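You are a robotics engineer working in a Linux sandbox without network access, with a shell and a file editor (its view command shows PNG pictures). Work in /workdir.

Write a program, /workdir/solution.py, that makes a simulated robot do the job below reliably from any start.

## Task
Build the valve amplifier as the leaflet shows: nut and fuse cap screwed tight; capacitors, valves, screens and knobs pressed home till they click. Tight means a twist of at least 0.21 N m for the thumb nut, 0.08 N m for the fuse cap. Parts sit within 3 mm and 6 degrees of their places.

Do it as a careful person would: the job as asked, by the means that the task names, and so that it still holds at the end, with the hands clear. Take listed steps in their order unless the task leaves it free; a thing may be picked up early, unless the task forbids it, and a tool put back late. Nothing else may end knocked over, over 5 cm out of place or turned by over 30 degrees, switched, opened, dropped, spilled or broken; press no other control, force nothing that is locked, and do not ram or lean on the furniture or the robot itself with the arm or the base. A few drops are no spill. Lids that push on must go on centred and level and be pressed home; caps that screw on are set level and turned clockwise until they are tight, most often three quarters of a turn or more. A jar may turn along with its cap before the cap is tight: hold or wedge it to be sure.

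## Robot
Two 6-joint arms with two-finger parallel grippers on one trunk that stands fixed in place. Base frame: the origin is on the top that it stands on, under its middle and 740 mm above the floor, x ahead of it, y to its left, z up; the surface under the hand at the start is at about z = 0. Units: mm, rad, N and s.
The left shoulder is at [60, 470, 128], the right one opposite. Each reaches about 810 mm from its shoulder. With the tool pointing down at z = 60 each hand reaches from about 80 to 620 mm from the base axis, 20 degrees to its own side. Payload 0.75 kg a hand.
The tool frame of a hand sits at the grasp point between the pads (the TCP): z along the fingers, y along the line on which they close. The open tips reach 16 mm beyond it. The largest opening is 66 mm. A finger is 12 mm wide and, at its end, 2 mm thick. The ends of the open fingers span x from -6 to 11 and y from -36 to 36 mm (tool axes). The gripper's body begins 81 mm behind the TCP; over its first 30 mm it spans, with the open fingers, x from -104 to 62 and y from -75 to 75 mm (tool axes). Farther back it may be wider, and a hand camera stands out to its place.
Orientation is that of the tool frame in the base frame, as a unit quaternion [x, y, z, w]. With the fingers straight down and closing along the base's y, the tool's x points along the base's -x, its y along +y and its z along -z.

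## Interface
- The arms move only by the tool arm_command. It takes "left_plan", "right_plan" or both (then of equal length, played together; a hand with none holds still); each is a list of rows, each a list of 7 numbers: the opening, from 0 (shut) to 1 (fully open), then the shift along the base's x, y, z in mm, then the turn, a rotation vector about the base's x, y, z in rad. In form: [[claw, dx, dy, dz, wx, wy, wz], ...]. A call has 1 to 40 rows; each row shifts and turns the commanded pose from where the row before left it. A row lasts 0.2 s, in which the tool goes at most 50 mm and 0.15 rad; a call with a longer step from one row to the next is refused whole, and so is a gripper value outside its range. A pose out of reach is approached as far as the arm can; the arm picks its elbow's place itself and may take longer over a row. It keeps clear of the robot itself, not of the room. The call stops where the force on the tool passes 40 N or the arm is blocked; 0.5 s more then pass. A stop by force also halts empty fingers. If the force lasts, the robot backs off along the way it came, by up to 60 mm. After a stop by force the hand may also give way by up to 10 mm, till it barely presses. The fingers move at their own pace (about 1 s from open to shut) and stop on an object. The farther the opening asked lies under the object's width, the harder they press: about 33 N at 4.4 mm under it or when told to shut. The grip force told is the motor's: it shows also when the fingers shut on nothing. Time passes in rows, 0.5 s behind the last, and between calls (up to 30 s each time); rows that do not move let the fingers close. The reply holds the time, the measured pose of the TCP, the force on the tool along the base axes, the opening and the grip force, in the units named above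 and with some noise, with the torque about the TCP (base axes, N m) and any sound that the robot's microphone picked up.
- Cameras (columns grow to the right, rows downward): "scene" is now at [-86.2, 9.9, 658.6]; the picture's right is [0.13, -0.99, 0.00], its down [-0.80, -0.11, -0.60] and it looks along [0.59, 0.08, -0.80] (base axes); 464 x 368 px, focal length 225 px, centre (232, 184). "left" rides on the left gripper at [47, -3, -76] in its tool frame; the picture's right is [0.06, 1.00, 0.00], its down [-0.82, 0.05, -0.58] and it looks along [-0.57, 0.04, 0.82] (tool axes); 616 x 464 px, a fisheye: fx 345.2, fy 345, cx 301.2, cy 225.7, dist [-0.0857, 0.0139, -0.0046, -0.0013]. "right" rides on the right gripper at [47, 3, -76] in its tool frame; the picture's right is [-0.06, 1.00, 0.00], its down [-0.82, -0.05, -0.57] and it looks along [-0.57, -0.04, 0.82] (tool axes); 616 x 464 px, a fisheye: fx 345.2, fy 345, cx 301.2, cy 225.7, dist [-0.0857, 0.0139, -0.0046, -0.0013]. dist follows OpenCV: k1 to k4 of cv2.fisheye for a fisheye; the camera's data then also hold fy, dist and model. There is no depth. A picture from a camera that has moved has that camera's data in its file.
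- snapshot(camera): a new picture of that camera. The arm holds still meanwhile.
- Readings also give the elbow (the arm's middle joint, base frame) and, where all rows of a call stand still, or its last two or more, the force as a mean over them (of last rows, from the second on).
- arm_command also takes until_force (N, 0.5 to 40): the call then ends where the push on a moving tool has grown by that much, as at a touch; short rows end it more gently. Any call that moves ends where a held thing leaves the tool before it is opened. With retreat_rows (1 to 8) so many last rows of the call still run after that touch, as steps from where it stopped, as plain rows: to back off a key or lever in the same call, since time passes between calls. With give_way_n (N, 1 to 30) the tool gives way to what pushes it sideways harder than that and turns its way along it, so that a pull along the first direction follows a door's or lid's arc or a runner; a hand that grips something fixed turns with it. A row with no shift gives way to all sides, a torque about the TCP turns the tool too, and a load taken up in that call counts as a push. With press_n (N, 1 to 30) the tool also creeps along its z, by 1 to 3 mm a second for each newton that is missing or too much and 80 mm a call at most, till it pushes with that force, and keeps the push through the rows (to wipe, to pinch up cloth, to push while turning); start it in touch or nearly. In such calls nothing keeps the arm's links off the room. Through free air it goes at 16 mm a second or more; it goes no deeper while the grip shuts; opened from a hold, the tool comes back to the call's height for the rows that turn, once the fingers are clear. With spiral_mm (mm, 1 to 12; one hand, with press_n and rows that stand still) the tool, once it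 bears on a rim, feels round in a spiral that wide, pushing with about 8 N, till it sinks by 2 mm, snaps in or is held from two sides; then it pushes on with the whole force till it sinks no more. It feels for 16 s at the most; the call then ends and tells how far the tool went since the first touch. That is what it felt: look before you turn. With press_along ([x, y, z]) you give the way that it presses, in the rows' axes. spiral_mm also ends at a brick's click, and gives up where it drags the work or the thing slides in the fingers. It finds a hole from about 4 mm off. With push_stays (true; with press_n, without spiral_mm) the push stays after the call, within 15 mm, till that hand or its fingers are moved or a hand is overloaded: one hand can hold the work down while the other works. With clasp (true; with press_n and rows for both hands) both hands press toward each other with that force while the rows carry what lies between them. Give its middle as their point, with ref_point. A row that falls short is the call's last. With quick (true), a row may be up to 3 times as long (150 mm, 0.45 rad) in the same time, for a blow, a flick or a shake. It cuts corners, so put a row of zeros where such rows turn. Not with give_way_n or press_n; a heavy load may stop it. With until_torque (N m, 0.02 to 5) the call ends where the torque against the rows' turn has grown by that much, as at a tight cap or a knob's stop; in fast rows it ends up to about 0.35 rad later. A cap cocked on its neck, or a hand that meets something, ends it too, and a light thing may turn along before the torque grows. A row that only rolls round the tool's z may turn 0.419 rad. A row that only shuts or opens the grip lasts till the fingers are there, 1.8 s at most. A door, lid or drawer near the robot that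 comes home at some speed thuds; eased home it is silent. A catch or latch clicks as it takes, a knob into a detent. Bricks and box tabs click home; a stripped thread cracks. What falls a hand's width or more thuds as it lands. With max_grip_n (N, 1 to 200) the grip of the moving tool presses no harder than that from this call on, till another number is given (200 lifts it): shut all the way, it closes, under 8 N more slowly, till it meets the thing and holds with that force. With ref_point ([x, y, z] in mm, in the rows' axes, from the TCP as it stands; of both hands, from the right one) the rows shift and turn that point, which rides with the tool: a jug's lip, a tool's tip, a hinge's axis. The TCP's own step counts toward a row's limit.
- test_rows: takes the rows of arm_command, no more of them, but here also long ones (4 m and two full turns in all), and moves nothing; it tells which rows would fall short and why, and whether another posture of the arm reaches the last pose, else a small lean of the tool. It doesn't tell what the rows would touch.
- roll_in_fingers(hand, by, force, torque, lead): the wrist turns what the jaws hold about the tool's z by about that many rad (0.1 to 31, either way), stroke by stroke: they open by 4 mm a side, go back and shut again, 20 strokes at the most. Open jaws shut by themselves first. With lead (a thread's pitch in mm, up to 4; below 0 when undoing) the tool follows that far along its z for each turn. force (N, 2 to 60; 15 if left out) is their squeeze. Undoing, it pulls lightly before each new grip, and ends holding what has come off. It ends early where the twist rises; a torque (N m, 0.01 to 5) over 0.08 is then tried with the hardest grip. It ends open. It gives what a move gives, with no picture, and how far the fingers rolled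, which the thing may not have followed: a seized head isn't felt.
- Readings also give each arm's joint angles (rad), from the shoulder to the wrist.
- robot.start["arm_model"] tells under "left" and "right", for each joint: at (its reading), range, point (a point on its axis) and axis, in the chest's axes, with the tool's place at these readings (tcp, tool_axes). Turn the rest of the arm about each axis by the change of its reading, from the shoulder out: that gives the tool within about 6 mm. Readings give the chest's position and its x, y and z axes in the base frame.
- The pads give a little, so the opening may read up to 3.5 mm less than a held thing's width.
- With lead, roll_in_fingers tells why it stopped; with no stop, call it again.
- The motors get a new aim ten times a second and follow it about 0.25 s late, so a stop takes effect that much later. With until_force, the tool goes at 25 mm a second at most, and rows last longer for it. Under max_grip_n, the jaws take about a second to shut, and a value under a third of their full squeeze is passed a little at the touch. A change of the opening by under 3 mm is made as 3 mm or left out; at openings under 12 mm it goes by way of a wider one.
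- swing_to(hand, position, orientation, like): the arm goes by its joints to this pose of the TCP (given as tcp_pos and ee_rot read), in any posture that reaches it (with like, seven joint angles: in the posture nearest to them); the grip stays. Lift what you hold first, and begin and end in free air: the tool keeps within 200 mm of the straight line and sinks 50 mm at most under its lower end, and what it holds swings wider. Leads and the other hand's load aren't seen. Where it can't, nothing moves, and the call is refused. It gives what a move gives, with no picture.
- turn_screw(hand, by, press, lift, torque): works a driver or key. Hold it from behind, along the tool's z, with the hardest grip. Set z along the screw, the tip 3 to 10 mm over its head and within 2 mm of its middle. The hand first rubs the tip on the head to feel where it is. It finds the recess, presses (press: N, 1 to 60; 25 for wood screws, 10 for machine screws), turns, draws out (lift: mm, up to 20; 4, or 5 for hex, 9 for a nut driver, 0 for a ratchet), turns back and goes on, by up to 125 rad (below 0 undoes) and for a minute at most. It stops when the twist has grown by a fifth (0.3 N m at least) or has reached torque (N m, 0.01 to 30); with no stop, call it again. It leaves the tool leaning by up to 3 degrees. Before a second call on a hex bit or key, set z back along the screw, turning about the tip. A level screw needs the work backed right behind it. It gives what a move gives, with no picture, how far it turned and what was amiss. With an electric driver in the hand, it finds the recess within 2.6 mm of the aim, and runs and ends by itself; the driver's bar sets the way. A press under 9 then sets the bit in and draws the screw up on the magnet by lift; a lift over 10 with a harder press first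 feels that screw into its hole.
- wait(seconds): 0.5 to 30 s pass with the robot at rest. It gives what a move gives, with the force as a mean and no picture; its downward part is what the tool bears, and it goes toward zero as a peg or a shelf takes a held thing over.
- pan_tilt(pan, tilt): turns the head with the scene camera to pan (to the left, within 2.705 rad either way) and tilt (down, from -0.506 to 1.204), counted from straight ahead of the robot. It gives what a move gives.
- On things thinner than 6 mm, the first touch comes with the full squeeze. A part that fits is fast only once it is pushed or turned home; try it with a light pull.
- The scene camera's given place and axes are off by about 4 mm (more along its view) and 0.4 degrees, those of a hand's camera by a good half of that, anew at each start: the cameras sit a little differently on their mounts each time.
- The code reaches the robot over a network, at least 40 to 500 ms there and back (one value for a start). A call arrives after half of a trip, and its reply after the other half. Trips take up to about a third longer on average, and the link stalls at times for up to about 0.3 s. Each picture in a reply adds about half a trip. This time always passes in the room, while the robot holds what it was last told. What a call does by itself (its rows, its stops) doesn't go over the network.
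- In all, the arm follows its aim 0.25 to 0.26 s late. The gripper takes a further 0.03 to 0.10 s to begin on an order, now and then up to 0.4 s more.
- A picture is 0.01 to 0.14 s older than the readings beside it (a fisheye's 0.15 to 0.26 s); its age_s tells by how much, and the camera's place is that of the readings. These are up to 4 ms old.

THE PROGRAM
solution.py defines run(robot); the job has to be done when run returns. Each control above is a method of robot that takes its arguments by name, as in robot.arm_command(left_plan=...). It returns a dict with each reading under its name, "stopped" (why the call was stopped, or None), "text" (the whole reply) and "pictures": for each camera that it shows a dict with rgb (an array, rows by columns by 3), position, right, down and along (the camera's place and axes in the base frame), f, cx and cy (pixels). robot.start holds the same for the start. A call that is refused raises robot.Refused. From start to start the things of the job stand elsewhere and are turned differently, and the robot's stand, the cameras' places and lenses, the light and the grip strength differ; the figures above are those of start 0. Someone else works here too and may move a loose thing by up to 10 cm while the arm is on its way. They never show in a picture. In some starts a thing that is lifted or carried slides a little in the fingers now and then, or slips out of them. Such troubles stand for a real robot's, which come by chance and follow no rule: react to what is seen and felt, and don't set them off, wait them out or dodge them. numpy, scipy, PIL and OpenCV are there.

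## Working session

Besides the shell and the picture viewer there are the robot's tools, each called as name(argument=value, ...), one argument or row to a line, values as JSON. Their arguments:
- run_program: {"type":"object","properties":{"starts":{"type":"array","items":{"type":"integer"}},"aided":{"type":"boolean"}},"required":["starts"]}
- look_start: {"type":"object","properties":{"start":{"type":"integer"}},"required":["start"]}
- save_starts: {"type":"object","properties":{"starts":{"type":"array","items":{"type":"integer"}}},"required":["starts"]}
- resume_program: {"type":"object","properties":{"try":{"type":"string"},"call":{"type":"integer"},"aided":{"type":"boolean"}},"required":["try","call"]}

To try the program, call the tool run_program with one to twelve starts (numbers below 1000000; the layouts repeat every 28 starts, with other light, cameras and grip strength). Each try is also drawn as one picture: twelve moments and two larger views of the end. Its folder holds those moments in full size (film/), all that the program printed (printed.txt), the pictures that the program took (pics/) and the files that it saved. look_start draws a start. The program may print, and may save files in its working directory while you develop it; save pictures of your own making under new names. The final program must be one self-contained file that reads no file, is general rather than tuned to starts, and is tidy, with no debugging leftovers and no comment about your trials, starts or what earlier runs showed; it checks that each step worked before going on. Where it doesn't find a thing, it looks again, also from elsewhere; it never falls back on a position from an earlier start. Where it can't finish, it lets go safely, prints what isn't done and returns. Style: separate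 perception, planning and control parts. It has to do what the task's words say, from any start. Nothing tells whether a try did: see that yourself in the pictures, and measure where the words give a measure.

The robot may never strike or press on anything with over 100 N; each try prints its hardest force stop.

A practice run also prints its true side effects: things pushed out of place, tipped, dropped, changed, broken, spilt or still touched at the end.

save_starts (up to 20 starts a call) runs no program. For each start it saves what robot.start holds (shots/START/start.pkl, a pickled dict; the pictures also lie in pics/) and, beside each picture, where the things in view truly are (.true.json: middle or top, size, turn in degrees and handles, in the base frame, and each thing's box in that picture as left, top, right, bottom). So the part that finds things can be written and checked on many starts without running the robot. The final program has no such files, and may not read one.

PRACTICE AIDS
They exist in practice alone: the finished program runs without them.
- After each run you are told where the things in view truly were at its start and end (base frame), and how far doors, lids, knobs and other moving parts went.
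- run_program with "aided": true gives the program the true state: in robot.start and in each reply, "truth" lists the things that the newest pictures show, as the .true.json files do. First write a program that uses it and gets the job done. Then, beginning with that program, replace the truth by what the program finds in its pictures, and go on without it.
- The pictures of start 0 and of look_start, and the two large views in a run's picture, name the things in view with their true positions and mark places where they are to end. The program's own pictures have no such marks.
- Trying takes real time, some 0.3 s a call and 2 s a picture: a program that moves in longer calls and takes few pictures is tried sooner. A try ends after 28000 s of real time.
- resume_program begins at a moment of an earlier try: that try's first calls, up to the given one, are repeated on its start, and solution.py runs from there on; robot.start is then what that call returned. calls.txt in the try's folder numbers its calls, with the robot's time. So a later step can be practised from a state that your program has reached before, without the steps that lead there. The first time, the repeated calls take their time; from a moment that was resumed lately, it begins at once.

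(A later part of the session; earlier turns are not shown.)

```bash
cd /workdir/dev; cat src/20_pictures.py src/22_chassis.py src/24_table.py
```

```text
# =====================================================================================================
# Perception: pictures
# =====================================================================================================

FINGER_EDGES = np.array([[[9.0, 3.4, 13.5], [16.0, 17.6, -21.0]],       # front; y counts from the gripping face
                         [[7.0, -0.1, 15.7], [0.5, -0.1, 15.8]],        # tip
                         [[-2.5, 0.2, 12.3], [-22.0, 5.35, -45.0]]])    # back
FINGER_OUTLINE = np.array([[8.6, -0.1, 15.7], [-1.3, -0.1, 15.8], [-12.8, 2.9, -18.0], [-24.3, 5.9, -51.7],
                           [-30.0, 3.0, -80.0], [10.0, 45.0, -80.0], [30.0, 36.0, -51.0], [29.5, 20.0, -49.5],
                           [16.0, 17.6, -21.0], [8.6, 2.5, 15.7]])


class Picture:
    """A camera's picture, with the camera's pose in the base frame as well as it is known."""

    def __init__(self, data, place):
        self.rgb = np.ascontiguousarray(data["rgb"], np.uint8)
        self.place = place
        self.taken = None
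        self.focal = np.array([data["f"], data.get("fy", data["f"])], float)
        self.centre = np.array([data["cx"], data["cy"]], float)
        self.lens = np.array(data["dist"], float) if data.get("model") == "fisheye" else None
        self.blocked = np.zeros(self.rgb.shape[:2], np.uint8)
        if self.lens is not None:
            self.blocked[:] = 1
            cv2.circle(self.blocked, tuple(self.centre.astype(int)), int(0.885 * self.focal[0]), 0, -1)

    @property
    def eye(self):
        return self.place[:3, 3]

    @property
    @lru_cache(maxsize=1)
    def smooth(self):
        return cv2.GaussianBlur(self.rgb.astype(np.float32), (0, 0), 0.8) + 8

    @cached_property
    def margin(self):
        """The blocked pixels, with those near them and near the border."""
        return cv2.dilate(self.blocked, np.ones((41, 41)), borderType=cv2.BORDER_CONSTANT, borderValue=1)

    def bent(self, angle):
        a, k = angle * angle, self.lens
        return angle * (1 + a * (k[0] + a * (k[1] + a * (k[2] + a * k[3]))))

    def pixels(self, local):
        """Where points given in the camera's axes show."""
        if self.lens is None:
            return local[..., :2] / np.maximum(local[..., 2:], 1e-3) * self.focal + self.centre
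        off = np.hypot(local[..., 0], local[..., 1]) + 1e-9
        angle = np.arctan2(off, local[..., 2])
        radius = self.bent(np.minimum(angle, 1.2)) + np.maximum(angle - 1.2, 0)
        return local[..., :2] * (radius / off)[..., None] * self.focal + self.centre

    def project(self, points, place=None):
        place = self.place if place is None else place
        return self.pixels((points - place[:3, 3]) @ place[:3, :3])

    def rays(self, pixels):
        flat = (np.asarray(pixels, float) - self.centre) / self.focal
        if self.lens is None:
            return unit(np.concatenate([flat, np.ones_like(flat[..., :1])], -1)) @ self.place[:3, :3].T
        radius = np.linalg.norm(flat, axis=-1, keepdims=True) + 1e-12
        angles = np.linspace(0, 1.25, 500)
        angle = np.interp(radius, self.bent(angles), angles)
        return np.concatenate([flat * np.sin(angle) / radius, np.cos(angle)], -1) @ self.place[:3, :3].T

    def on_level(self, pixels, height):
        """The points at that height which the pixels show."""
        rays = self.rays(pixels)
        return self.eye + rays * (height - self.eye[2]) / np.minimum(rays[..., 2:], -0.02)

    def sees(self, points, blocked=None):
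        return sample(self.blocked if blocked is None else blocked, self.project(points), 1) == 0

    def block_fingers(self, tool, gap):
        for side in (-1, 1):
            ring = (FINGER_OUTLINE + [0, gap / 2, 0]) * [1, side, 1]
            dense = np.concatenate([np.linspace(a, b, 6) for a, b in zip(ring, np.roll(ring, -1, 0))])
            outline = np.round(self.project(carry(tool, dense))).astype(np.int32)
            cv2.fillPoly(self.blocked, [outline], 1)
            cv2.polylines(self.blocked, [outline], True, 1, 5)

    def behind(self, cylinders):
        """The blocked pixels, with those that these cylinders cover."""
        blocked = self.blocked.copy()
        angles = np.arange(12)[:, None] * math.pi / 6
        for *middle, ax, ay, az, radius, half in cylinders:
            axis = np.array([ax, ay, az])
            first, second = square_to(axis)
            ring = middle + (radius + 1.5) * (np.cos(angles) * first + np.sin(angles) * second)
            corners = self.project(np.r_[ring + axis * half, ring - axis * half])
            cv2.fillConvexPoly(blocked, cv2.convexHull(np.round(corners).astype(np.int32)), 1)
        return blocked


def sample(image, pixels, outside=0):
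    """The image's values at pixel positions of any shape."""
    flat = np.asarray(pixels, np.float32).reshape(-1, 2)
    count = len(flat)
    rows = np.zeros((count // 1024 + 1, 1024, 2), np.float32)
    rows.reshape(-1, 2)[:count] = flat
    kind = cv2.INTER_NEAREST if image.dtype == np.uint8 else cv2.INTER_LINEAR
    values = cv2.remap(image, rows, None, kind, borderValue=(outside,) * 4)
    return values.reshape((-1,) + image.shape[2:])[:count].reshape(pixels.shape[:-1] + image.shape[2:])


class Scan:
    """Short lines across the edges that a model predicts, on which the real edges are looked for."""

    STEP = 0.25

    def __init__(self, pixels, along, towards, reach, blocked):
        across = unit(np.stack([-along[:, 1], along[:, 0]], 1))
        self.across = across * np.where((across * towards).sum(1) < 0, -1, 1)[:, None]
        self.pixels = pixels
        self.offsets = np.arange(-reach, reach + 0.01, self.STEP)
        self.free = sample(blocked, self.line(0), 1) == 0

    def line(self, shift):
        return self.pixels[:, None] + (self.offsets + shift)[None, :, None] * self.across[:, None]

    def rise(self, image, width=0.75):
        return sample(image, self.line(width)) - sample(image, self.line(-width))

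    def ridge(self, image):
        return sample(image, self.line(0)) - (sample(image, self.line(-2)) + sample(image, self.line(2))) / 2

    def peaks(self, response, least):
        """The best place on each line, and whether it is a clear peak in free view."""
        best = np.where(self.free, response, -np.inf).argmax(1)
        rows, inner = np.arange(len(best)), np.clip(best, 1, len(self.offsets) - 2)
        good = (best == inner) & (response[rows, best] > least) & self.free[rows, inner - 1] & self.free[rows, inner + 1]
        return self.pixels + self.offsets[best][:, None] * self.across, good


def robust_fit(misses, start, spread, tolerance, rounds=4):
    """Minimises misses(x), in pixels and with outliers, near x = 0; returns x and the data's information."""
    x = np.array(start, float)
    for _ in range(rounds):
        miss = misses(x)
        slopes = np.array([(misses(x + d) - miss) / d.sum() for d in np.diag(np.minimum(spread, 1) * 1e-3)])
        weighted = slopes / (1 + (miss / tolerance) ** 2) / tolerance ** 2
        information = weighted @ slopes.T
        x -= np.linalg.solve(information + np.diag(spread ** -2.0), weighted @ miss + x / spread ** 2)
    return x, information


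def camera_seat(pictures, mount):
    """Where a hand's camera truly sits, from the outline of the open fingers in several of its pictures."""
    image, picture = sum(p.smooth.max(-1) / np.median(p.smooth.max(-1)) for p in pictures) / len(pictures), pictures[0]
    points, along, outward = [], [], []
    for side in (-1, 1):
        for (a, b), out in zip(FINGER_EDGES, ([1, 0, 0], [0, -1, 0], [0, -1, 0])):
            count = 8 if np.linalg.norm(b - a) < 10 else 16
            points += list((np.linspace(a, b, count) + [0, MAX_GAP / 2, 0]) * [1, side, 1])
            along += [unit(b - a) * [1, side, 1]] * count
            outward += [np.array(out) * [1, side, 1]] * count
    points, along, outward = np.array(points), np.array(along), np.array(outward)
    shift, spread = np.zeros(6), np.array([2.0] * 3 + [0.002] * 3)
    for reach in (26, 14, 7, 4, 2):
        place = nudged(mount, shift)
        pixels = picture.project(points, place)
        scan = Scan(pixels, picture.project(points + 0.1 * along, place) - pixels,
                    picture.project(points + 0.1 * outward, place) - pixels, reach, np.zeros_like(picture.blocked))
        found, good = scan.peaks(scan.rise(image), 0.03)
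        shift, _ = robust_fit(lambda x: ((picture.project(points, nudged(mount, x)) - found) * scan.across).sum(1)[good],
                              shift, spread, max(0.5, reach / 4))
    return nudged(mount, shift) if good.mean() > 0.5 else None


def climb(score, guesses, spread, rounds=4, count=480):
    """Random search: keeps the best guesses and scatters new ones ever closer around them."""
    random = np.random.default_rng(0)
    for _ in range(rounds):
        best = guesses[np.argsort(-score(guesses))[:3 + count // 50]]
        guesses = np.r_[best, np.resize(best, (count, len(spread))) + random.normal(size=(count, len(spread))) * spread]
        spread = spread * 0.45
    scores = score(guesses)
    return guesses[scores.argmax()], scores.max()


# =====================================================================================================
# Perception: the chassis, which is also the target that the arms are calibrated on
# =====================================================================================================

class ChassisMarks:
    """The chassis's outline, pad, rings and dial dots as short edge pieces, in the chassis frame."""

    BORDER, RING_EDGE, THIN_RING, DOT = range(4)

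    def __init__(self):
        rows = []
        hx, hy = DECK_HALF[0] - 0.6, DECK_HALF[1] - 0.6
        for s in (-1, 1):
            rows += [([x, s * hy, DECK], [0, s, 0], self.BORDER, "edge") for x in np.arange(-156, 157, 6.0)]
            rows += [([s * hx, y, DECK], [s, 0, 0], self.BORDER, "edge") for y in np.arange(-96, 97, 6.0)]
        for n in (heading(a) for a in np.arange(24) * math.pi / 12):
            rows.append((np.r_[BOLT, DECK] + PAD_RADIUS * n, -n, self.BORDER, "BOLT"))
            for name, (x, y, inner, outer) in VALVE_RINGS.items():
                rows.append((np.array([x, y, RIM_TOP]) + inner * n, n, self.RING_EDGE, name))
                rows.append((np.array([x, y, RIM_TOP]) + outer * n, -n, self.RING_EDGE, name))
            for name, (x, y, radius) in CLIP_RINGS.items():
                rows.append((np.array([x, y, RIM_TOP]) + radius * n, n, self.THIN_RING, name))
        for x, y in DIALS.values():
            for angle in np.radians(np.linspace(-45, 225, 11)):
                place = np.array([x, y, DECK]) + DIAL_RADIUS * heading(angle)
                rows += [(place, n, self.DOT, "dial") for n in ([1, 0, 0], [0, 1, 0])]
        self.points, self.normals = (np.array([row[i] for row in rows], float) for i in (0, 1))
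        self.kinds, self.owners = (np.array([row[i] for row in rows]) for i in (2, 3))


MARKS = ChassisMarks()


def blueness(picture):
    return np.log(picture.smooth[..., 2] / picture.smooth[..., 0])


def chassis_likeness(picture, blur):
    """A function that scores many camera poses (chassis frame) by how well the chassis would fit the picture."""
    free = 1 - picture.blocked.astype(np.float32)
    blue = cv2.GaussianBlur(np.clip(blueness(picture) * 5, -1, 1) * free, (0, 0), blur)
    light = np.log(picture.smooth.mean(-1))
    size = 2 * int(5 * blur) + 3
    spots = np.clip(light - cv2.medianBlur(np.uint8(light * 40), size) / 40, 0, 0.6).astype(np.float32)
    spots *= free * (cv2.blur(blue, (size, size)) > 0.2)
    spots = cv2.GaussianBlur(spots, (0, 0), blur) - cv2.GaussianBlur(spots, (0, 0), 4 * blur)
    edge, rings = np.flatnonzero(MARKS.owners == "edge")[::3], np.flatnonzero(np.isin(MARKS.kinds, (1, 2)))[::5]
    points = np.r_[MARKS.points[edge] - 5 * MARKS.normals[edge], MARKS.points[edge] + 5 * MARKS.normals[edge],
                   MARKS.points[rings]]

    def score(rots, eyes):
        pixels = picture.pixels((points[None] - eyes[:, None]) @ rots)
        sides = sample(blue, pixels[:, :2 * len(edge)])
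        return (sides[:, :len(edge)].sum(1) - sides[:, len(edge):].sum(1)
                + 10 * sample(spots, pixels[:, 2 * len(edge):]).sum(1))
    return score


def find_chassis(picture):
    """The chassis frame from a picture of the whole table, or None."""
    likeness = chassis_likeness(picture, 1.0)

    def score(guesses):
        back = Rotation.from_rotvec(-guesses[:, 2:] * UP).as_matrix()
        eyes = picture.eye - np.c_[guesses[:, :2], np.zeros(len(guesses))]
        return likeness(back @ picture.place[:3, :3], np.einsum("nij,nj->ni", back, eyes))

    grid = np.stack(np.meshgrid(np.arange(60, 620, 4.0), np.arange(-450, 550, 4.0), [DECK], indexing="ij"), -1)[:, :, 0]
    blue = (sample(blueness(picture), picture.project(grid), -1) > 0.12).astype(np.float32)
    middle = grid[np.unravel_index(cv2.GaussianBlur(blue, (0, 0), 20).argmax(), blue.shape)][:2]
    random = np.random.default_rng(0)
    guesses = np.c_[middle + random.normal(size=(6000, 2)) * 22, random.uniform(0, math.pi, 6000)]
    first, _ = climb(score, guesses, np.array([8, 8, 0.06]))
    results = [climb(score, (first + [0, 0, half])[None], np.array([3, 3, 0.02])) for half in (0, math.pi)]
    (x, y, yaw), value = max(results, key=lambda result: result[1])
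    return pose(rotation(UP * yaw), [x, y, 0]) if value > 45 else None


def search_chassis(picture, camera):
    """The camera's pose in the chassis frame from a guess that may be many degrees off."""
    likeness = chassis_likeness(picture, 3.0)

    def score(guesses):
        return likeness(Rotation.from_rotvec(guesses[:, :3]).as_matrix() @ camera[:3, :3],
                        camera[:3, 3] + guesses[:, 3:] * camera[:3, 2])

    spread = np.array([0.08, 0.08, 0.08, 8.0])
    best, _ = climb(score, np.random.default_rng(0).normal(size=(3000, 4)) * spread, 0.4 * spread)
    return nudged(camera, np.r_[best[3] * camera[:3, 2], best[:3]])


def slide_chassis(picture, camera):
    """The camera's pose in the chassis frame, if the chassis may have slid on the table since the guess was made."""
    likeness = chassis_likeness(picture, 3.0)

    def moved(guesses):
        rots = Rotation.from_rotvec(guesses[:, 2:] * UP).as_matrix()
        return rots @ camera[:3, :3], camera[:3, 3] + guesses * [1, 1, 0]

    spread = np.array([16.0, 16.0, 0.09])
    best, _ = climb(lambda guesses: likeness(*moved(guesses)), np.random.default_rng(0).normal(size=(4000, 3)) * spread, 0.25 * spread)
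    return pose(*(value[0] for value in moved(best[None])))


def track_chassis(picture, camera, blocked, hidden, reaches, spread):
    """Refines the camera's pose in the chassis frame on the chassis's edges.

    Returns the pose, its information matrix and the share of the marks in view that fit it.
    """
    keep = ~np.isin(MARKS.owners, list(hidden))
    points, normals, kinds = MARKS.points[keep], MARKS.normals[keep], MARKS.kinds[keep]
    blue, light = blueness(picture), picture.smooth.mean(-1)
    step, information, fitting, expected = np.zeros(6), np.zeros((6, 6)), 0, 0
    for reach in reaches:
        place = nudged(camera, step)
        pixels = picture.project(points, place)
        towards = picture.project(points + 0.1 * normals, place) - pixels
        scan = Scan(pixels, picture.project(points + 0.1 * np.cross(normals, UP), place) - pixels, towards, reach, blocked)
        facing = (unit(place[:3, 3] - points) * normals).sum(1)
        usable = scan.free.all(1) & (np.linalg.norm(towards, axis=1) > 0.05) & ((kinds != MARKS.RING_EDGE) | (facing > -0.03))
        if usable.sum() < 25:
            return camera, information, 0.0
        level = np.median(sample(light, pixels[usable]))
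        response = np.select([kinds[:, None] == MARKS.BORDER, kinds[:, None] == MARKS.RING_EDGE],
                             [-3 * scan.rise(blue, 0.5), scan.rise(light, 0.5) / level], scan.ridge(light) / level)
        found, good = scan.peaks(response, 0.1)
        good &= usable

        def misses(x):
            return ((picture.project(points[good], nudged(camera, x)) - found[good]) * scan.across[good]).sum(1)

        if good.sum() < 20:
            return camera, information, 0.0
        step, information = robust_fit(misses, step, spread, max(0.5, reach / 4), 3)
        fitting, expected = (np.abs(misses(step)) < 0.8).sum(), usable.sum()
    return nudged(camera, step), information, fitting / expected


class Calibration:
    """The arms' joint errors and the chassis's place, fitted to every sighting of the chassis so far."""

    PER_ARM = 22
    SPREAD = np.array([0.06] * 6 + [0.006] * 4 + [0.008] * 6 + [1.0] * 3 + [0.003] * 3)
    USUAL = np.array([1.0, 0.3, 1.3, 0.0, 1.5, 0.0])
    UNMODELLED = np.array([0.5] * 3 + [0.0022] * 3)

    def __init__(self):
        self.arms = {side: Kinematics(side) for side in SIDES}
        self.mounts = {side: pose(rotation(np.radians(turn)), place) for side, (turn, place) in CAMERA_MOUNTS.items()}
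        self.errors = {side: np.zeros(self.PER_ARM) for side in SIDES}
        self.chassis_guesses, self.chassis_places, self.sightings = [], [], []
        self.covariance = None

    @property
    def chassis(self):
        return self.chassis_frame(self.chassis_places[-1])

    @staticmethod
    def chassis_frame(place):
        return pose(rotation(UP * place[2]), [place[0], place[1], 0])

    def new_chassis_place(self, frame):
        place = np.array([frame[0, 3], frame[1, 3], math.atan2(frame[1, 0], frame[0, 0])])
        self.chassis_guesses.append(place)
        self.chassis_places.append(place.copy())

    def error_terms(self, side, q):
        """How each fitted number turns the joints at this posture: zero offsets, sag, scale."""
        torques = self.arms[side].weight_torques(*self.arms[side].chain(q))
        return np.c_[np.eye(6), np.diag(torques)[:, 1:5], np.diag(q - self.USUAL)]

    def true_joints(self, side, read):
        return read + self.error_terms(side, read) @ self.errors[side][:16]

    def read_joints(self, side, true):
        read = true
        for _ in range(2):
            read = read + true - self.true_joints(side, read)
        return read

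    def mount(self, side):
        return nudged(self.mounts[side], self.errors[side][16:] * [0, 0, 0, 1, 1, 1])

    def tool(self, side, read):
        return self.arms[side].forward(self.true_joints(side, read))

    def add(self, side, read, camera, information):
        """Takes in one sighting: the camera's pose in the chassis frame at these joint readings."""
        noise = np.linalg.inv(0.25 * information + 1e-6 * np.eye(6)) + np.diag(self.UNMODELLED ** 2)
        self.sightings.append((side, read, self.error_terms(side, read), camera, np.linalg.inv(noise),
                               len(self.chassis_places) - 1))
        for _ in range(3 if len(self.sightings) < 12 else 1):
            self.refit()

    def camera_slopes(self, side, read, terms):
        """The camera's fitted pose, and how it shifts and turns with each of that arm's numbers."""
        tool, points, axes = self.arms[side].chain(read + terms @ self.errors[side][:16])
        camera = tool @ nudged(self.mounts[side], self.errors[side][16:])
        joints = np.r_[np.cross(axes, camera[:3, 3] - points).T, axes.T] @ terms
        return camera, np.c_[joints, np.kron(np.eye(2), tool[:3, :3])]

    def worth(self, side, read):
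        """How much a sighting at this posture would tell."""
        slopes = self.camera_slopes(side, read, self.error_terms(side, read))[1] / self.UNMODELLED[:, None]
        own = slice(self.PER_ARM * SIDES.index(side), self.PER_ARM * (SIDES.index(side) + 1))
        return np.linalg.slogdet(np.eye(6) + slopes @ self.covariance[own, own] @ slopes.T / 2)[1]

    def refit(self):
        n = self.PER_ARM
        spread = np.r_[self.SPREAD, self.SPREAD, np.tile([8.0, 8.0, 0.03], len(self.chassis_places))]
        normal = np.diag(spread ** -2.0)
        pull = -normal @ np.r_[self.errors["left"], self.errors["right"],
                               (np.array(self.chassis_places) - self.chassis_guesses).ravel()]
        for side, read, terms, seen, weight, epoch in self.sightings:
            slopes, first, column = np.zeros((6, len(spread))), n * SIDES.index(side), 2 * n + 3 * epoch
            camera, slopes[:, first:first + n] = self.camera_slopes(side, read, terms)
            chassis = self.chassis_frame(self.chassis_places[epoch])
            slopes[0, column] = slopes[1, column + 1] = -1
            slopes[:, column + 2] = -np.r_[np.cross(UP, camera[:3, 3] - chassis[:3, 3]), UP]
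            slopes = np.kron(np.eye(2), chassis[:3, :3].T) @ slopes
            miss = step_between(inverse(chassis) @ camera, seen)
            trust = 1.0 if len(self.sightings) < 8 else 1 / (1 + miss @ weight @ miss / 40)
            normal += trust * slopes.T @ weight @ slopes
            pull += trust * slopes.T @ weight @ miss
        self.covariance = np.linalg.inv(normal)
        change = self.covariance @ pull
        for i, side in enumerate(SIDES):
            self.errors[side] += change[n * i:n * i + n]
        for i, place in enumerate(self.chassis_places):
            place += change[2 * n + 3 * i:2 * n + 3 * i + 3]


# =====================================================================================================
# Perception: the leaflet and the bare table
# =====================================================================================================

def find_leaflet(picture, chassis):
    """The frame of the leaflet's lower edge (x towards its back), which stands behind the chassis."""
    width, height = LEAFLET_SIZE
    across, up = np.linspace(-width / 2, width / 2, 30), np.linspace(0, height, 20)
    border = np.array([(y, h, 0, s) for y in across for h, s in ((0, -1), (height, 1))]
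                      + [(s * width / 2, h, s, 0) for h in up for s in (-1, 1)])
    flat = np.r_[border[:, :2] - 5 * border[:, 2:], border[:, :2] + 7 * border[:, 2:]]
    points = np.c_[flat[:, 1] * math.sin(LEAFLET_LEAN), flat[:, 0], flat[:, 1] * math.cos(LEAFLET_LEAN)]
    white = np.log(cv2.dilate(picture.smooth.min(-1), np.ones((2, 2))))

    def score(guesses):
        turned = points @ Rotation.from_rotvec(-guesses[:, 2:] * UP).as_matrix()
        sides = sample(white, picture.project(turned + np.c_[guesses[:, :2], np.zeros(len(guesses))][:, None]))
        return np.clip(sides[:, :len(border)] - sides[:, len(border):], -0.3, 0.3).sum(1)

    middle = np.array([530.0, chassis[1, 3], 0.0])
    guesses = middle + np.random.default_rng(0).uniform(-1, 1, (8000, 3)) * [130, 220, 0.2]
    (x, y, yaw), _ = climb(score, guesses, np.array([8, 12, 0.03]))
    return pose(rotation(UP * yaw), [x, y, 0])
```

```bash
cd /workdir/dev; cat src/26_parts.py src/27_edges.py src/30_room.py
```

```text
# =====================================================================================================
# Perception: the parts
# =====================================================================================================

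def tones(picture):
    """Each pixel's warmth, greenness and lightness, counted from those of the wood around it."""
    r, g, b = np.moveaxis(np.log(picture.smooth), -1, 0)
    values = np.dstack([r - b, g - (r + b) / 2, g])
    small = values[::8, ::8]
    wood = (np.abs(small[..., 0] - 0.7) < 0.35) & (np.abs(small[..., 1] - 0.06) < 0.15) & (small[..., 2] > 3.7)
    wood &= picture.blocked[::8, ::8] == 0
    usual = np.median(small[wood], 0) if wood.sum() > 25 else np.array([0.65, 0.05, 4.8])
    wood &= np.abs(small[..., 0] - usual[0] + 0.3 * np.maximum(small[..., 2] - usual[2], 0)) < 0.17
    sums = cv2.GaussianBlur(np.dstack([(small - usual) * wood[..., None], wood]).astype(np.float32), (0, 0), 4)
    local = (usual + sums[..., :3] / (sums[..., 3:] + 0.03)).astype(np.float32)
    return values - cv2.resize(local, values.shape[1::-1])


@lru_cache(maxsize=1)
def looks_of(picture):
    """For each look, an image that runs from -1 (unlike it) to 1 (like it); 0 where the view is blocked."""
    warm, green, light = np.moveaxis(tones(picture), -1, 0)
    bright = np.clip(light, 0, 1)
    looks = np.zeros((GLASS + 1,) + warm.shape, np.float32)

    def define(look, *margins):
        looks[look] = np.clip(np.min(margins, 0), -1, 1) * (picture.blocked == 0)

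    define(WARM, (warm + 0.28) * 5)
    define(WOOD, (0.17 - np.abs(warm)) * 10, (0.08 - np.abs(green)) * 20, (light + 0.8) * 4)
    define(BLUE, (-0.255 - green - 0.15 * warm + 0.5 * np.clip(-0.9 - warm, 0, 0.3)) * 9, (-0.4 - warm) * 4)
    define(GREEN, (green - 0.15) * 7, (-0.05 - warm) * 4)
    define(RED, (-0.17 - green) * 7, (warm + 0.3) * 4)
    define(ORANGE, (warm - 0.25 + 0.6 * bright) * 3.5, (0.17 - green) * 12, (green + 0.15) * 10)
    define(YELLOW, (green + 0.08 * np.clip(warm, 0, 1) - 0.13 + 0.1 * bright) * 9, (warm + 0.8 * bright + 0.05) * 4)
    define(GREY, (-0.23 - warm) * 5, (light + 1.5 * np.minimum(warm + 0.55, 0) + 0.33) * 4, (0.08 - green) * 12, (green + 0.17) * 15)
    define(BRASS, (light - 0.25) * 4, (-0.1 - warm) * 5, np.minimum((green + 0.08) * 15, 0.6))
    define(BAND, np.maximum((green - 0.035) * 14, -0.2), np.maximum((warm + 0.35) * 4, -0.2))
    define(LIT, (light + 0.6) * 2.5)
    define(SHADE, (-0.35 - light) * 2.5)
    define(SMOKY, (-0.2 - warm) * 6, (warm + 0.74) * 8, (0.1 - green) * 12, (green + 0.19) * 15, 1.1 - 2.5 * np.clip(light, 0, 0.6))
    define(DARK, (-0.66 - light - 0.8 * warm) * 3, (warm - light + 0.27) * 4, (0.1 - green) * 10, (green + 0.17) * 15)
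    define(SILVER, (-0.3 - warm) * 5, (warm + 1.0) * 6, (0.1 - green) * 12, (green + 0.2) * 15)
    define(SMOKY, np.maximum(looks[SMOKY], looks[DARK]))
    define(BRASS, np.maximum(looks[BRASS], looks[YELLOW]))
    define(MIRROR, -np.maximum(np.maximum(looks[BLUE], 0.5 * looks[DARK]), 0))
    return looks


def cast(kind, feet, axes, eye, rays, grown=0.0):
    """For each pose (foot, axis) of a part and each ray, the look that the ray meets; -1 where it passes by."""
    offsets, axes, rays = (np.asarray(v, np.float32) for v in (eye - feet, axes, rays))
    start, climb_rate = (offsets * axes).sum(1)[:, None], axes @ rays.T
    climb_rate[np.abs(climb_rate) < 1e-5] = 1e-5
    a = np.maximum(1 - climb_rate ** 2, 1e-6)
    b = offsets @ rays.T - climb_rate * start
    spare = b * b - a * ((offsets ** 2).sum(1)[:, None] - start ** 2)
    nearest, met = np.full(a.shape, np.inf, np.float32), np.full(a.shape, -1, np.int8)
    for low, high, radius, look in kind.guise(axes[0, 2] > 0.7)[1]:
        root = np.sqrt(np.maximum(spare + a * (radius + grown) ** 2, 0))
        ends = (low - grown - start) / climb_rate, (high + grown - start) / climb_rate
        wall, face = (-b - root) / a, np.minimum(*ends)
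        enter = np.maximum(wall, face)
        hit = (enter < np.minimum((root - b) / a, np.maximum(*ends))) & (enter < nearest)
        if look == GLASS:
            met[hit & (met < 0)] = GLASS
            continue
        if look == METAL:
            outward = offsets[:, 2:] + enter * rays[:, 2] - (start + enter * climb_rate) * axes[:, 2:]
            upward = rays[:, 2] + 2 * np.where(wall > face, root * outward / radius ** 2, -climb_rate * axes[:, 2:])
            look = np.where(upward > 0.05, GREY, MIRROR)
        nearest, met = np.where(hit, enter, nearest), np.where(hit, look, met).astype(np.int8)
    return met


class Patch:
    """The rays of a picture through a ball, with the looks that they show."""

    def __init__(self, picture, middle, radius, count):
        self.eye = picture.eye
        across, up = square_to(unit(middle - self.eye))
        index = np.arange(count) + 0.5
        distance = np.linalg.norm(middle - self.eye)
        reach = radius * distance / math.sqrt(max(distance ** 2 - radius ** 2, 0.3 * distance ** 2)) * np.sqrt(index / count)
        points = middle + (reach * np.cos(2.39996 * index))[:, None] * across + (reach * np.sin(2.39996 * index))[:, None] * up
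        self.rays = unit(points - self.eye)
        pixels = picture.project(points)
        self.free = sample(picture.blocked, pixels, 1) == 0
        self.looks = np.array([sample(image, pixels) for image in looks_of(picture)] + [np.zeros(count)])

    def scores(self, kind, feet, axes):
        met = cast(kind, feet, axes, self.eye, self.rays)
        return (self.looks[met, np.arange(len(self.rays))] * np.where(met == BAND, 3, 1)).sum(1)

    def judge(self, kind, foot, axis):
        """How well a part at this pose fits (1 at best), and how much of it is in view."""
        met, grown = (cast(kind, foot[None], axis[None], self.eye, self.rays, size)[0] for size in (0, 1.5))
        around = (cast(kind, foot[None], axis[None], self.eye, self.rays, 6)[0] >= 0) & (grown < 0) & self.free
        values = self.looks[met, np.arange(len(met))]
        groups = [values[(met == look) & self.free] for look in range(BLUE, MIRROR)]
        weights = np.sqrt([len(group) for group in groups])
        if not weights.any() or not around.any():
            return 0.0, 0.0
        inside = sum(weight * group.mean() for weight, group in zip(weights, groups) if weight) / weights.sum()
        spill = (self.looks[kind.guise(axis[2] > 0.7)[0], around] > 0).mean()
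        return float(inside + values[met >= MIRROR].sum() / (met >= 0).sum() - 1.5 * spill), float(self.free[met >= 0].mean())


def resting(kind, state, guesses, level=0.0):
    """Feet and axes for rows of (x, y, heading) of a part's middle."""
    if state == LYING:
        axes = np.c_[np.cos(guesses[:, 2]), np.sin(guesses[:, 2]), np.zeros(len(guesses))]
    else:
        axes = np.tile(UP if state == STANDING else -UP, (len(guesses), 1))
    height = level + (kind.radius if state == LYING else kind.height / 2)
    return np.c_[guesses[:, :2], np.full(len(guesses), height)] - axes * kind.height / 2, axes


def fit_resting(picture, kind, state, middle, heading_guess, doubt, level=0.0, rays=500):
    """Fits a part that rests on a level, near a guess of its middle and of its heading (None: any)."""
    size = math.hypot(kind.radius, kind.height / 2)
    turn = 0.0 if state != LYING else doubt / 40
    guesses = np.random.default_rng(0).normal(size=(400 if heading_guess is None else 80, 3)) * [doubt, doubt, turn] / 2
    guesses[:, :2] += middle[:2]
    guesses[:, 2] += np.linspace(0, 2 * math.pi, len(guesses)) if heading_guess is None else heading_guess
    middle = np.r_[middle[:2], level + (kind.radius if state == LYING else kind.height / 2)]
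    for count, spread in ((400, doubt / 3), (rays, doubt / 16 + 0.4)):
        patch = Patch(picture, middle, size + 3 * spread + 6, count)
        best, value = climb(lambda g: patch.scores(kind, *resting(kind, state, g, level)), guesses,
                            np.array([spread, spread, spread / 25]), 3, 60)
        guesses, middle[:2] = best[None], best[:2]
    feet, axes = resting(kind, state, np.array([best, best + [0, 0, math.pi]]), level)
    lead = np.subtract(*patch.scores(kind, feet, axes))
    index = int(lead < 0)
    part = Part(kind, feet[index], axes[index], *patch.judge(kind, feet[index], axes[index]), abs(lead) / max(value, 1))
    if kind is FUSE_STAND:
        part.fit = min(part.fit, rim_contrast(picture, part))
    return part


def rim_contrast(picture, stand):
    """How clearly the wooden stand's top is lighter than what lies around it."""
    ring = np.array([heading(angle) for angle in np.arange(24) * math.pi / 12])
    inner, outer = (stand.foot + UP * STAND_TOP + (stand.kind.radius + step) * ring for step in (-2, 2))
    contrast = np.log(sample(picture.smooth, picture.project(inner), 1) / sample(picture.smooth, picture.project(outer), 1))
    free = picture.sees(inner) & picture.sees(outer)
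    return float(np.clip(10 * contrast[free, 0], -1, 1).mean()) if free.sum() > 8 else 0.0


def way_round_by_ends(picture, tube):
    """Evidence that a lying capacitor or screen points as its axis says: its metal top mirrors the wood."""
    for sign in (1, -1):
        end = tube.middle + sign * tube.axis * tube.kind.height / 2
        facing = sign * tube.axis @ unit(picture.eye - end)
        points = end + np.array([y * np.cross(UP, tube.axis) + z * UP for y in (-9, -7, 7, 9) for z in (-3, 0, 3)])
        if facing > 0.25:
            seen = sample(looks_of(picture)[WARM], picture.project(points)).mean()
            return sign * seen * min(4 * (facing - 0.25), 1) * min(250 / np.linalg.norm(picture.eye - end), 1)
    return 0.0


def seeds(picture, look, room):
    """Pixels in the middle of patches of a look that lie on the wood, with each patch's half width in mm."""
    looks = looks_of(picture)
    image = cv2.GaussianBlur(np.maximum(looks[look], 0), (0, 0), 1.5)
    depth = cv2.distanceTransform((image > 0.2).astype(np.uint8), cv2.DIST_L2, 3) + image
    rows, columns = np.nonzero((depth >= cv2.dilate(depth, np.ones((21, 21)))) & (image > 0.3))
    order = np.argsort(-depth[rows, columns])
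    pixels = np.c_[columns, rows][order].astype(float)
    spots = picture.on_level(pixels, 15.0)
    distance = np.linalg.norm(spots - picture.eye, axis=1)
    ring = spots[:, None] + 50 * np.array([heading(a) for a in np.arange(16) * math.pi / 8])
    wood = sample(looks[WOOD], picture.project(ring)) * (room.from_furniture(ring) > 10)
    good = (wood.sum(1) > 0.5) & (distance < 450) & room.in_work_area(spots) & ~room.hidden(picture.eye, spots)
    return zip(pixels[good], (depth[rows, columns][order] * distance / picture.focal[0])[good])


def find_loose(picture, room, kinds, any_state=False):
    """Every part of these kinds that the picture seems to show on the table."""
    finds = []
    guises = [(kind, state, *kind.guise(state == STANDING)) for kind in kinds
              for state in ((STANDING, LYING, UPSIDE_DOWN) if any_state else (kind.usually,))]
    for look in sorted({key for _, _, key, _ in guises}, key=lambda look: (look == GREY, look)):
        for pixel, half_width in seeds(picture, look, room):
            ray = picture.rays(pixel)[None]
            if any(f.fit > 0.4 and cast(f.kind, f.foot[None], f.axis[None], picture.eye, ray, 2)[0, 0] >= 0 for f in finds):
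                continue
            for kind, state, _, pieces in (guise for guise in guises if guise[2] == look):
                size = max(radius for *_, radius, shown in pieces if shown in (look, METAL, DARK, BRASS))
                if not 0.3 * size < half_width < 1.35 * size + 2 + (state != LYING) * size * kind.height / 150:
                    continue
                start = picture.on_level(pixel, kind.radius if state == LYING else 0.85 * kind.height)
                find = fit_resting(picture, kind, state, start, None if state == LYING else 0.0,
                                   8 + kind.height / 3 if state == LYING else 4 + size / 2)
                if find.fit > 0.15 and find.view > 0.6 and room.from_furniture(find.core * [1, 1, 0] + UP * 15).min() > kind.radius - 3:
                    finds.append(find)
    return finds


def overlap(a, b):
    """How deep two parts would lie in each other."""
    apart = np.linalg.norm((a.core[:, None] - b.core)[..., :2], axis=-1).min()
    return a.kind.radius + b.kind.radius - apart


def refit(picture, part, doubt, rays=500):
    """A part fitted anew in a picture, as round as it was, with what the picture tells for that way round."""
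    seen = fit_resting(picture, part.kind, part.state, part.middle, part.heading, doubt, part.level, rays)
    seen = seen if seen.axis @ part.axis >= 0 else seen.reversed()
    if seen.state == LYING:
        seen.way_round = way_round_by_ends(picture, seen) * (seen.fit > 0.2) if seen.kind in TUBES else 5 * seen.way_round * max(seen.fit, 0)
    return seen


def averaged(find, fits, eyes):
    """One pose from a find's fits in several pictures; it fits the worse the less they agree."""
    weights = np.array([(f.view * 250 / max(np.linalg.norm(f.middle - eye), 200)) ** 3 for f, eye in zip(fits, eyes)])
    support = np.array([f.fit for f in fits]) * weights
    if not (support > 0).any():
        return Part(find.kind, find.foot, find.axis)
    trust = np.maximum(support, 0) ** 2
    axis, middle = unit(trust @ [f.axis for f in fits]), trust @ [f.middle for f in fits] / trust.sum()
    scatter = np.array([np.linalg.norm(f.middle - middle) + 20 * np.linalg.norm(np.cross(f.axis, axis)) for f in fits])
    fit = np.minimum(support, support / (1 + (scatter / 8) ** 4)).sum() / (weights.sum() + 0.3)
    way_round = [f.way_round for f in fits] @ (np.ones(len(fits)) if find.kind in TUBES else weights)
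    part = Part(find.kind, middle - axis * find.kind.height / 2, axis, fit, 1.0, way_round)
    return part if way_round >= 0 else part.reversed()


def take_stock(pictures, room, wanted, known=(), any_state=False):
    """The best finds in the pictures for the wanted numbers of each kind, apart from the known parts."""
    candidates = []
    for find in sorted((f for p in pictures for f in find_loose(p, room, wanted, any_state)), key=lambda f: -f.fit):
        if not any(c.kind is find.kind and c.state == find.state and np.linalg.norm(c.middle - find.middle) < 10 for c in candidates):
            candidates.append(find)
    fits, eyes = {find: [] for find in candidates}, {find: [] for find in candidates}
    for picture in pictures:
        for find in candidates:
            middle = find.middle[None]
            if np.linalg.norm(middle - picture.eye) < 480 and picture.sees(middle)[0] and not room.hidden(picture.eye, middle)[0]:
                fits[find].append(refit(picture, find, 6))
                eyes[find].append(picture.eye)
    chosen = []
    for find in sorted((averaged(c, fits[c], eyes[c]) for c in candidates), key=lambda f: -f.fit):
        lacking = sum(c.kind is find.kind for c in chosen) < wanted[find.kind]
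< truncated lines 248-258 >
...  return (wood > 0.1) & (distance < 650) & (rays[..., 2] < -0.35 * distance)


# =====================================================================================================
# Perception: a part's exact pose, from its edges in a close picture
# =====================================================================================================

@lru_cache(maxsize=2)
def edge_field(picture, blur):
    """At each pixel, the doubled angle of the edge there as a vector that is the longer the sharper the edge is."""
    image = cv2.GaussianBlur(np.log(picture.rgb + np.float32(12)), (0, 0), blur)
    dx, dy = (cv2.Sobel(image, -1, *order, scale=blur / 8) for order in ((1, 0), (0, 1)))
    doubled = np.dstack([(dy * dy - dx * dx).sum(-1), -2 * (dx * dy).sum(-1)])
    return doubled / (np.linalg.norm(doubled, axis=-1, keepdims=True) + 0.001) ** 0.75


def outline(kind, eye):
    """Points on the edges that an eye sees of a part, and the edges' directions, all in the part's frame."""
    points, along = [], []
    for height, radius in kind.rims:
        angles = np.linspace(0, 2 * math.pi, 16 + int(2 * radius), endpoint=False)
        ring = np.c_[np.cos(angles), np.sin(angles), 0 * angles]
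        points.append(radius * ring + UP * height)
        along.append(np.cross(UP, ring))
    for low, high, radius in kind.walls:
        heights = np.arange(low + 1, high, 2.5)[:, None]
        for side in (-1, 1) * int(np.hypot(*eye[:2]) > 1.5 * radius):
            points.append(radius * heading(math.atan2(eye[1], eye[0]) + side * math.acos(radius / np.hypot(*eye[:2]))) + UP * heights)
            along.append(UP + 0 * heights)
    points, along = np.concatenate(points), np.concatenate(along)
    rays = points + unit(eye - points) * np.arange(1, 60, 1.0)[:, None, None]
    radii, heights = np.hypot(rays[..., 0], rays[..., 1]), rays[..., 2]
    hidden = np.any([(radii < radius - 0.3) & (low + 0.2 < heights) & (heights < high - 0.2) for low, high, radius in kind.walls], (0, 1))
    return points[~hidden], along[~hidden]


def fit_edges(picture, kind, frame, motions, pivot, blocked):
    """Moves a part's frame till its edges lie on those of the picture; returns it with how sharp they are there.

    The rows of motions are the likely shifts and turns about the pivot.
    """
    def moved(guesses):
        steps = guesses @ motions
        turns = Rotation.from_rotvec(steps[:, 3:]).as_matrix()
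        return turns @ frame[:3, :3], pivot + steps[:, :3] + turns @ (frame[:3, 3] - pivot)

    reach = np.abs(motions[:, :3]).sum(1) + np.abs(motions[:, 3:]).sum(1) * kind.height / 2
    pixel = np.linalg.norm(pivot - picture.eye) / picture.focal[0]
    best, random = np.zeros(len(motions)), np.random.default_rng(0)
    for blur, count, spread in ((2.5, 1500, np.full(len(best), 1.4)), (1.0, 200, np.minimum(2.5 * pixel / reach, 1))):
        here = pose(*(value[0] for value in moved(best[None])))
        points, along = outline(kind, carry(inverse(here), picture.eye))
        pixels = picture.project(carry(here, points))
        free = sample(blocked, pixels, 1) == 0
        if free.sum() < 12:
            return frame, 0.0
        x, y = unit(picture.project(carry(here, points + 0.1 * along)) - pixels)[free].T
        doubled, points, edges = np.c_[x * x - y * y, 2 * x * y], points[free], edge_field(picture, blur)

        def responses(guesses):
            rots, feet = moved(guesses)
            return (sample(edges, picture.project(points @ np.swapaxes(rots, 1, 2) + feet[:, None])) * doubled).sum(-1)

        best, _ = climb(lambda guesses: responses(guesses).mean(1) - 0.002 * (guesses ** 2).sum(1),
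                        best + random.normal(size=(count, len(best))) * spread, np.minimum(blur * pixel / reach, 1), 4, 150)
    return pose(*(value[0] for value in moved(best[None]))), float(np.clip(responses(best[None]) / 0.25, -1, 1).mean())


# =====================================================================================================
# Planning: clearance, paths and views
# =====================================================================================================

FINGER_BALLS = np.array([(x, y, z, r) for xs, y, z, r in (
    ((-4.5, 7.5), 1.3, 14.5, 1.5), ((-3.5, 7.5), 2.6, 8.0, 2.6), ((-3.0, 7.5), 4.3, 0.0, 4.0), ((-5.0, 8.0), 6.8, -10.0, 6.0),
    ((-7.0, 8.0), 10.5, -24.0, 8.5), ((-10.0, 9.0), 15.0, -40.0, 12.0), ((-15.0, 15.0), 18.0, -60.0, 15.0)) for x in xs])
BODY_BALLS = np.array([(x, y, -91.0, 19.0) for x in (-14, 9) for y in (-60, -30, 0, 30, 60)]
                      + [(50, 0, -83, 13), (33, 0, -86, 10), (-86, -10, -117, 26), (-86, 10, -117, 26), (-50, 0, -120, 22),
                         (-5, 0, -125, 35), (-5, 0, -170, 40), (0, 0, -205, 42)])
NO_BALLS = np.zeros((0, 4))


def hand_balls(gap, load=NO_BALLS):
    """Balls (centre, radius) in the tool frame that fill the hand and what it holds."""
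    finger = FINGER_BALLS + [0, gap / 2, 0, 0]
    return np.r_[finger, finger * [1, -1, 1, 1], BODY_BALLS, load]


def corner_distance(sideways, lengthways):
    """The signed distance from a prism, given those from its outline and from its ends."""
    return np.sqrt(np.maximum(sideways, 0) ** 2 + np.maximum(lengthways, 0) ** 2) + np.minimum(np.maximum(sideways, lengthways), 0)


class Room:
    """What the arms have to keep clear of."""

    CELL = 5.0
    CORNER = np.array([-100.0, -900.0])
    CLUTTER_HEIGHT = 95.0
    ROBOT_POSTS = [(0, 0, 54, 50), (0, 0, 45, 105), (-8, 0, 28, 700),
                   (60, 470, 105, 25), (60, 470, 70, 150), (60, -470, 105, 25), (60, -470, 70, 150)]

    def __init__(self, calibration, leaflet):
        self.calibration, self.leaflet = calibration, leaflet
        self.parts, self.filled = [], []
        steps = np.meshgrid(np.arange(180), np.arange(380), [0], indexing="ij")
        self.cells = np.stack(steps, -1)[:, :, 0] * self.CELL + np.r_[self.CORNER, 0]
        self.bare = np.zeros(self.cells.shape[:2], bool)
        self.to_clutter = np.full(self.bare.shape, -50.0, np.float32)

    def update_clutter(self):
        """Whatever place was neither seen bare nor is taken by a known thing may hold someone else's things."""
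        self.bare |= self.from_known(self.cells + 8 * UP, self.cylinders()) < 14
        clutter = cv2.morphologyEx(np.uint8(~self.bare), cv2.MORPH_OPEN, np.ones((3, 3)))
        outside, inside = (cv2.distanceTransform(mask, cv2.DIST_L2, 5) for mask in (1 - clutter, clutter))
        self.to_clutter = (outside - inside) * np.float32(self.CELL)

    @property
    def seated(self):
        return [Part(seat.kind, seat.frame(self.calibration.chassis, seat.home)[:3, 3], UP) for seat in self.filled]

    def cylinders(self, without=None):
        """Rows of middle, axis, radius and half height for the robot's posts, the chassis's fittings and the parts."""
        fittings = ([(*BOLT, 3, BOLT_TOP), (*FUSE_HOLDER, 7, HOLDER_TOP)] + [(*at, 3, SHAFT_TOP) for at in DIALS.values()]
                    + [(x, y, r + 1, RIM_TOP) for x, y, *_, r in (*VALVE_RINGS.values(), *CLIP_RINGS.values())])
        rows = [(x, y, top / 2, *UP, r, top / 2) for x, y, r, top in self.ROBOT_POSTS]
        rows += [(*carry(self.calibration.chassis, [x, y, top / 2]), *UP, r, top / 2) for x, y, r, top in fittings]
        rows += [row for part in (*self.parts, *self.seated) if part is not without for row in part.cylinders()]
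        return np.array(rows)

    def from_furniture(self, points):
        """Distances from the chassis's box and the leaflet's wedge."""
        box = np.abs(carry(inverse(self.calibration.chassis), points)) - [*DECK_HALF, DECK]
        x, y, z = np.moveaxis(carry(inverse(self.leaflet), points), -1, 0)
        face = np.maximum(z * math.sin(LEAFLET_LEAN) - x * math.cos(LEAFLET_LEAN), z - LEAFLET_SIZE[1] * math.cos(LEAFLET_LEAN))
        return np.minimum(corner_distance(corner_distance(box[..., 0], box[..., 1]), box[..., 2]),
                          corner_distance(np.abs(y) - LEAFLET_SIZE[0] / 2, face))

    def from_clutter(self, points):
        sideways = sample(self.to_clutter, ((points[..., :2] - self.CORNER) / self.CELL)[..., ::-1], -50)
        return corner_distance(sideways, points[..., 2] - self.CLUTTER_HEIGHT)

    def from_known(self, points, cylinders):
        if points.size > 30000:
            return np.concatenate([self.from_known(half, cylinders) for half in np.array_split(points.reshape(-1, 3), 2)]).reshape(points.shape[:-1])
        flat, cylinders = points.reshape(-1, 3).astype(np.float32), cylinders.astype(np.float32)
        middles, axes = cylinders[:, :3], cylinders[:, 3:6]
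        along = flat @ axes.T - (middles * axes).sum(1)
        squared = (flat ** 2).sum(1)[:, None] - 2 * flat @ middles.T + (middles ** 2).sum(1) - along ** 2
        near = corner_distance(np.sqrt(np.maximum(squared, 0)) - cylinders[:, 6], np.abs(along) - cylinders[:, 7]).min(1)
        return np.minimum(near, self.from_furniture(flat)).reshape(points.shape[:-1])

    def distances(self, points, cylinders):
        """How far points lie from the nearest thing that stands on the table."""
        return np.minimum(self.from_known(points, cylinders), self.from_clutter(points))

    def clearances(self, tools, balls, cylinders):
        """For each tool pose and each ball, its clearance from things and its height over the table."""
        centres = balls[:, :3] @ np.swapaxes(tools[..., :3, :3], -1, -2) + tools[..., None, :3, 3]
        return self.distances(centres, cylinders) - balls[:, 3], centres[..., 2] - balls[:, 3]

    def least_clearance(self, tools, balls, cylinders):
        return np.minimum(*self.clearances(tools, balls, cylinders)).min(-1)

    def in_work_area(self, points):
        """Which points lie over the part of the table where this job's things can be."""
        free = [np.hypot(points[..., 0] - x, points[..., 1] - y) > radius for x, y, radius, _ in self.ROBOT_POSTS]
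        return (np.all(free, 0) & (np.abs(points[..., 0] - 360) < 360) & (self.from_furniture(points) > 0)
                & (np.abs(carry(inverse(self.leaflet), points)[..., 1]) < 570))

    def hidden(self, eye, points):
        """Which points the chassis or the leaflet hide from an eye."""
        steps = (eye - points)[..., None, :] * np.array([0.03, 0.07, 0.12, 0.2, 0.3, 0.45, 0.6, 0.8])[:, None]
        return (self.from_furniture(points[..., None, :] + steps) < 0).any(-1)


def travel_time(start, end):
    """Roughly how many seconds a move between two postures takes."""
    change = np.abs(end - start)
    return np.maximum(2.0 * change[..., :3].max(-1), 1.4 * change[..., 3:].max(-1))


def transit(room, arm, start, end, balls, margin=22.0):
    """Postures that lead from one to another, with the arm raised no more than needed to keep clear on the way."""
    share = np.linspace(0, 1, 5 + int(6 * travel_time(start, end)))
    cylinders, best = room.cylinders(), None
    for lift, ramp in [(0.0, 1)] + [(lift, ramp) for lift in (0.08, 0.16, 0.25, 0.35, 0.5, 0.7) for ramp in (0.3, 0.1)]:
        hump = np.sin(np.clip(np.minimum(share, 1 - share) / ramp, 0, 1) * math.pi / 2)
        progress = np.clip(1.2 * share - 0.1, 0, 1) if ramp == 0.1 else share
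        path = start + progress[:, None] * (end - start) + hump[:, None] * lift * np.array([0, -1, 0.3, 0, 0.4, 0])
        path = np.clip(path, np.minimum(arm.LOW + 0.1, np.minimum(start, end)), np.maximum(arm.HIGH - 0.1, np.maximum(start, end)))
        tools = np.array([arm.forward(q) for q in path])
        clear = room.least_clearance(tools, balls, cylinders)
        from_ends = [np.linalg.norm(tools[:, :3, 3] - tools[i, :3, 3], axis=1) for i in (0, -1)]
        wanted = np.minimum(margin, np.minimum(clear[0] + 0.2 * from_ends[0], clear[-1] + 0.2 * from_ends[1]) - 2)
        lack = (wanted - clear).max()
        if best is None or lack < best[0] - 1:
            best = lack, path
        if lack <= 0:
            break
    return best[1][1:]


class ViewPlanner:
    """Picks the hand-camera views that tell most about the arms' errors or about the unseen table."""

    def __init__(self, room, side, template):
        self.room, self.side, self.template = room, side, template
        arm, mount = room.calibration.arms[side], room.calibration.mount(side)
        random = np.random.default_rng(0)
        tools = np.array([pose(rotation(heading(towards) * lean) @ hand_turn(out * arm.sign + math.pi + spin),
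                               arm.shoulder * [1, 1, 0] + heading(out * arm.sign) * far + UP * height)
                          for out, far, height, spin, towards, lean in random.uniform(
                              [-1.55, 170, 160, -2.2, 0, 0], [0.5, 640, 250, 2.2, 2 * math.pi, 0.85], (3500, 6))])
        x, y, z = carry(inverse(room.leaflet), tools[:, :3, 3]).T
        self.tools = tools[(arm.ease(tools) > 0) & (np.abs(y) < 560) & (x < z * math.tan(LEAFLET_LEAN) - 110)]
        self.postures, self.cameras = arm.solve(self.tools), self.tools @ mount
        self.unused = np.ones(len(self.tools), bool)
        self.refresh()

    def refresh(self):
        self.clear = self.room.least_clearance(self.tools, hand_balls(MAX_GAP), self.room.cylinders())

    def sight(self, points, farthest):
        """Which views see which points from near and steeply enough."""
        rows = []
        for cameras in np.array_split(self.cameras, 20):
            rays = points - cameras[:, None, :3, 3]
            distance = np.linalg.norm(rays, axis=-1)
            free = sample(self.template.margin, self.template.pixels(rays @ cameras[:, :3, :3]), 1) == 0
            rows.append(free & (distance < farthest) & (rays[..., 2] < -0.55 * distance))
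        return np.concatenate(rows)

    def choose(self, gains, now, least_clear):
        value = np.where(self.unused & (self.clear > least_clear), gains / (4 + travel_time(now, self.postures)), -1)
        index = value.argmax()
        self.unused[index] = False
        return index if value[index] > 0 else None

    def for_calibration(self, now):
        model = self.room.calibration
        rings = MARKS.points[MARKS.kinds != MARKS.BORDER][::12]
        share = self.sight(carry(model.chassis, np.r_[rings, MARKS.points[MARKS.owners == "edge"][::5]]), 520).mean(1)
        if sum(sighting[0] == self.side for sighting in model.sightings) < 2:
            return self.choose(share ** 4 * (share > 0.2), now, 55)
        gains = np.zeros(len(share))
        for i in np.flatnonzero(share > min(0.4, 0.6 * share.max())):
            gains[i] = model.worth(self.side, self.postures[i]) ** 2
        return self.choose(gains, now, 35)

    def coverage(self, points):
        """Which views show which points of the table well."""
        sight = self.sight(points, 400)
        views, spots = np.nonzero(sight & (self.room.from_furniture(points) < 90))
        sight[views, spots] = ~self.room.hidden(self.cameras[views, :3, 3], points[spots])
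        return sight
```

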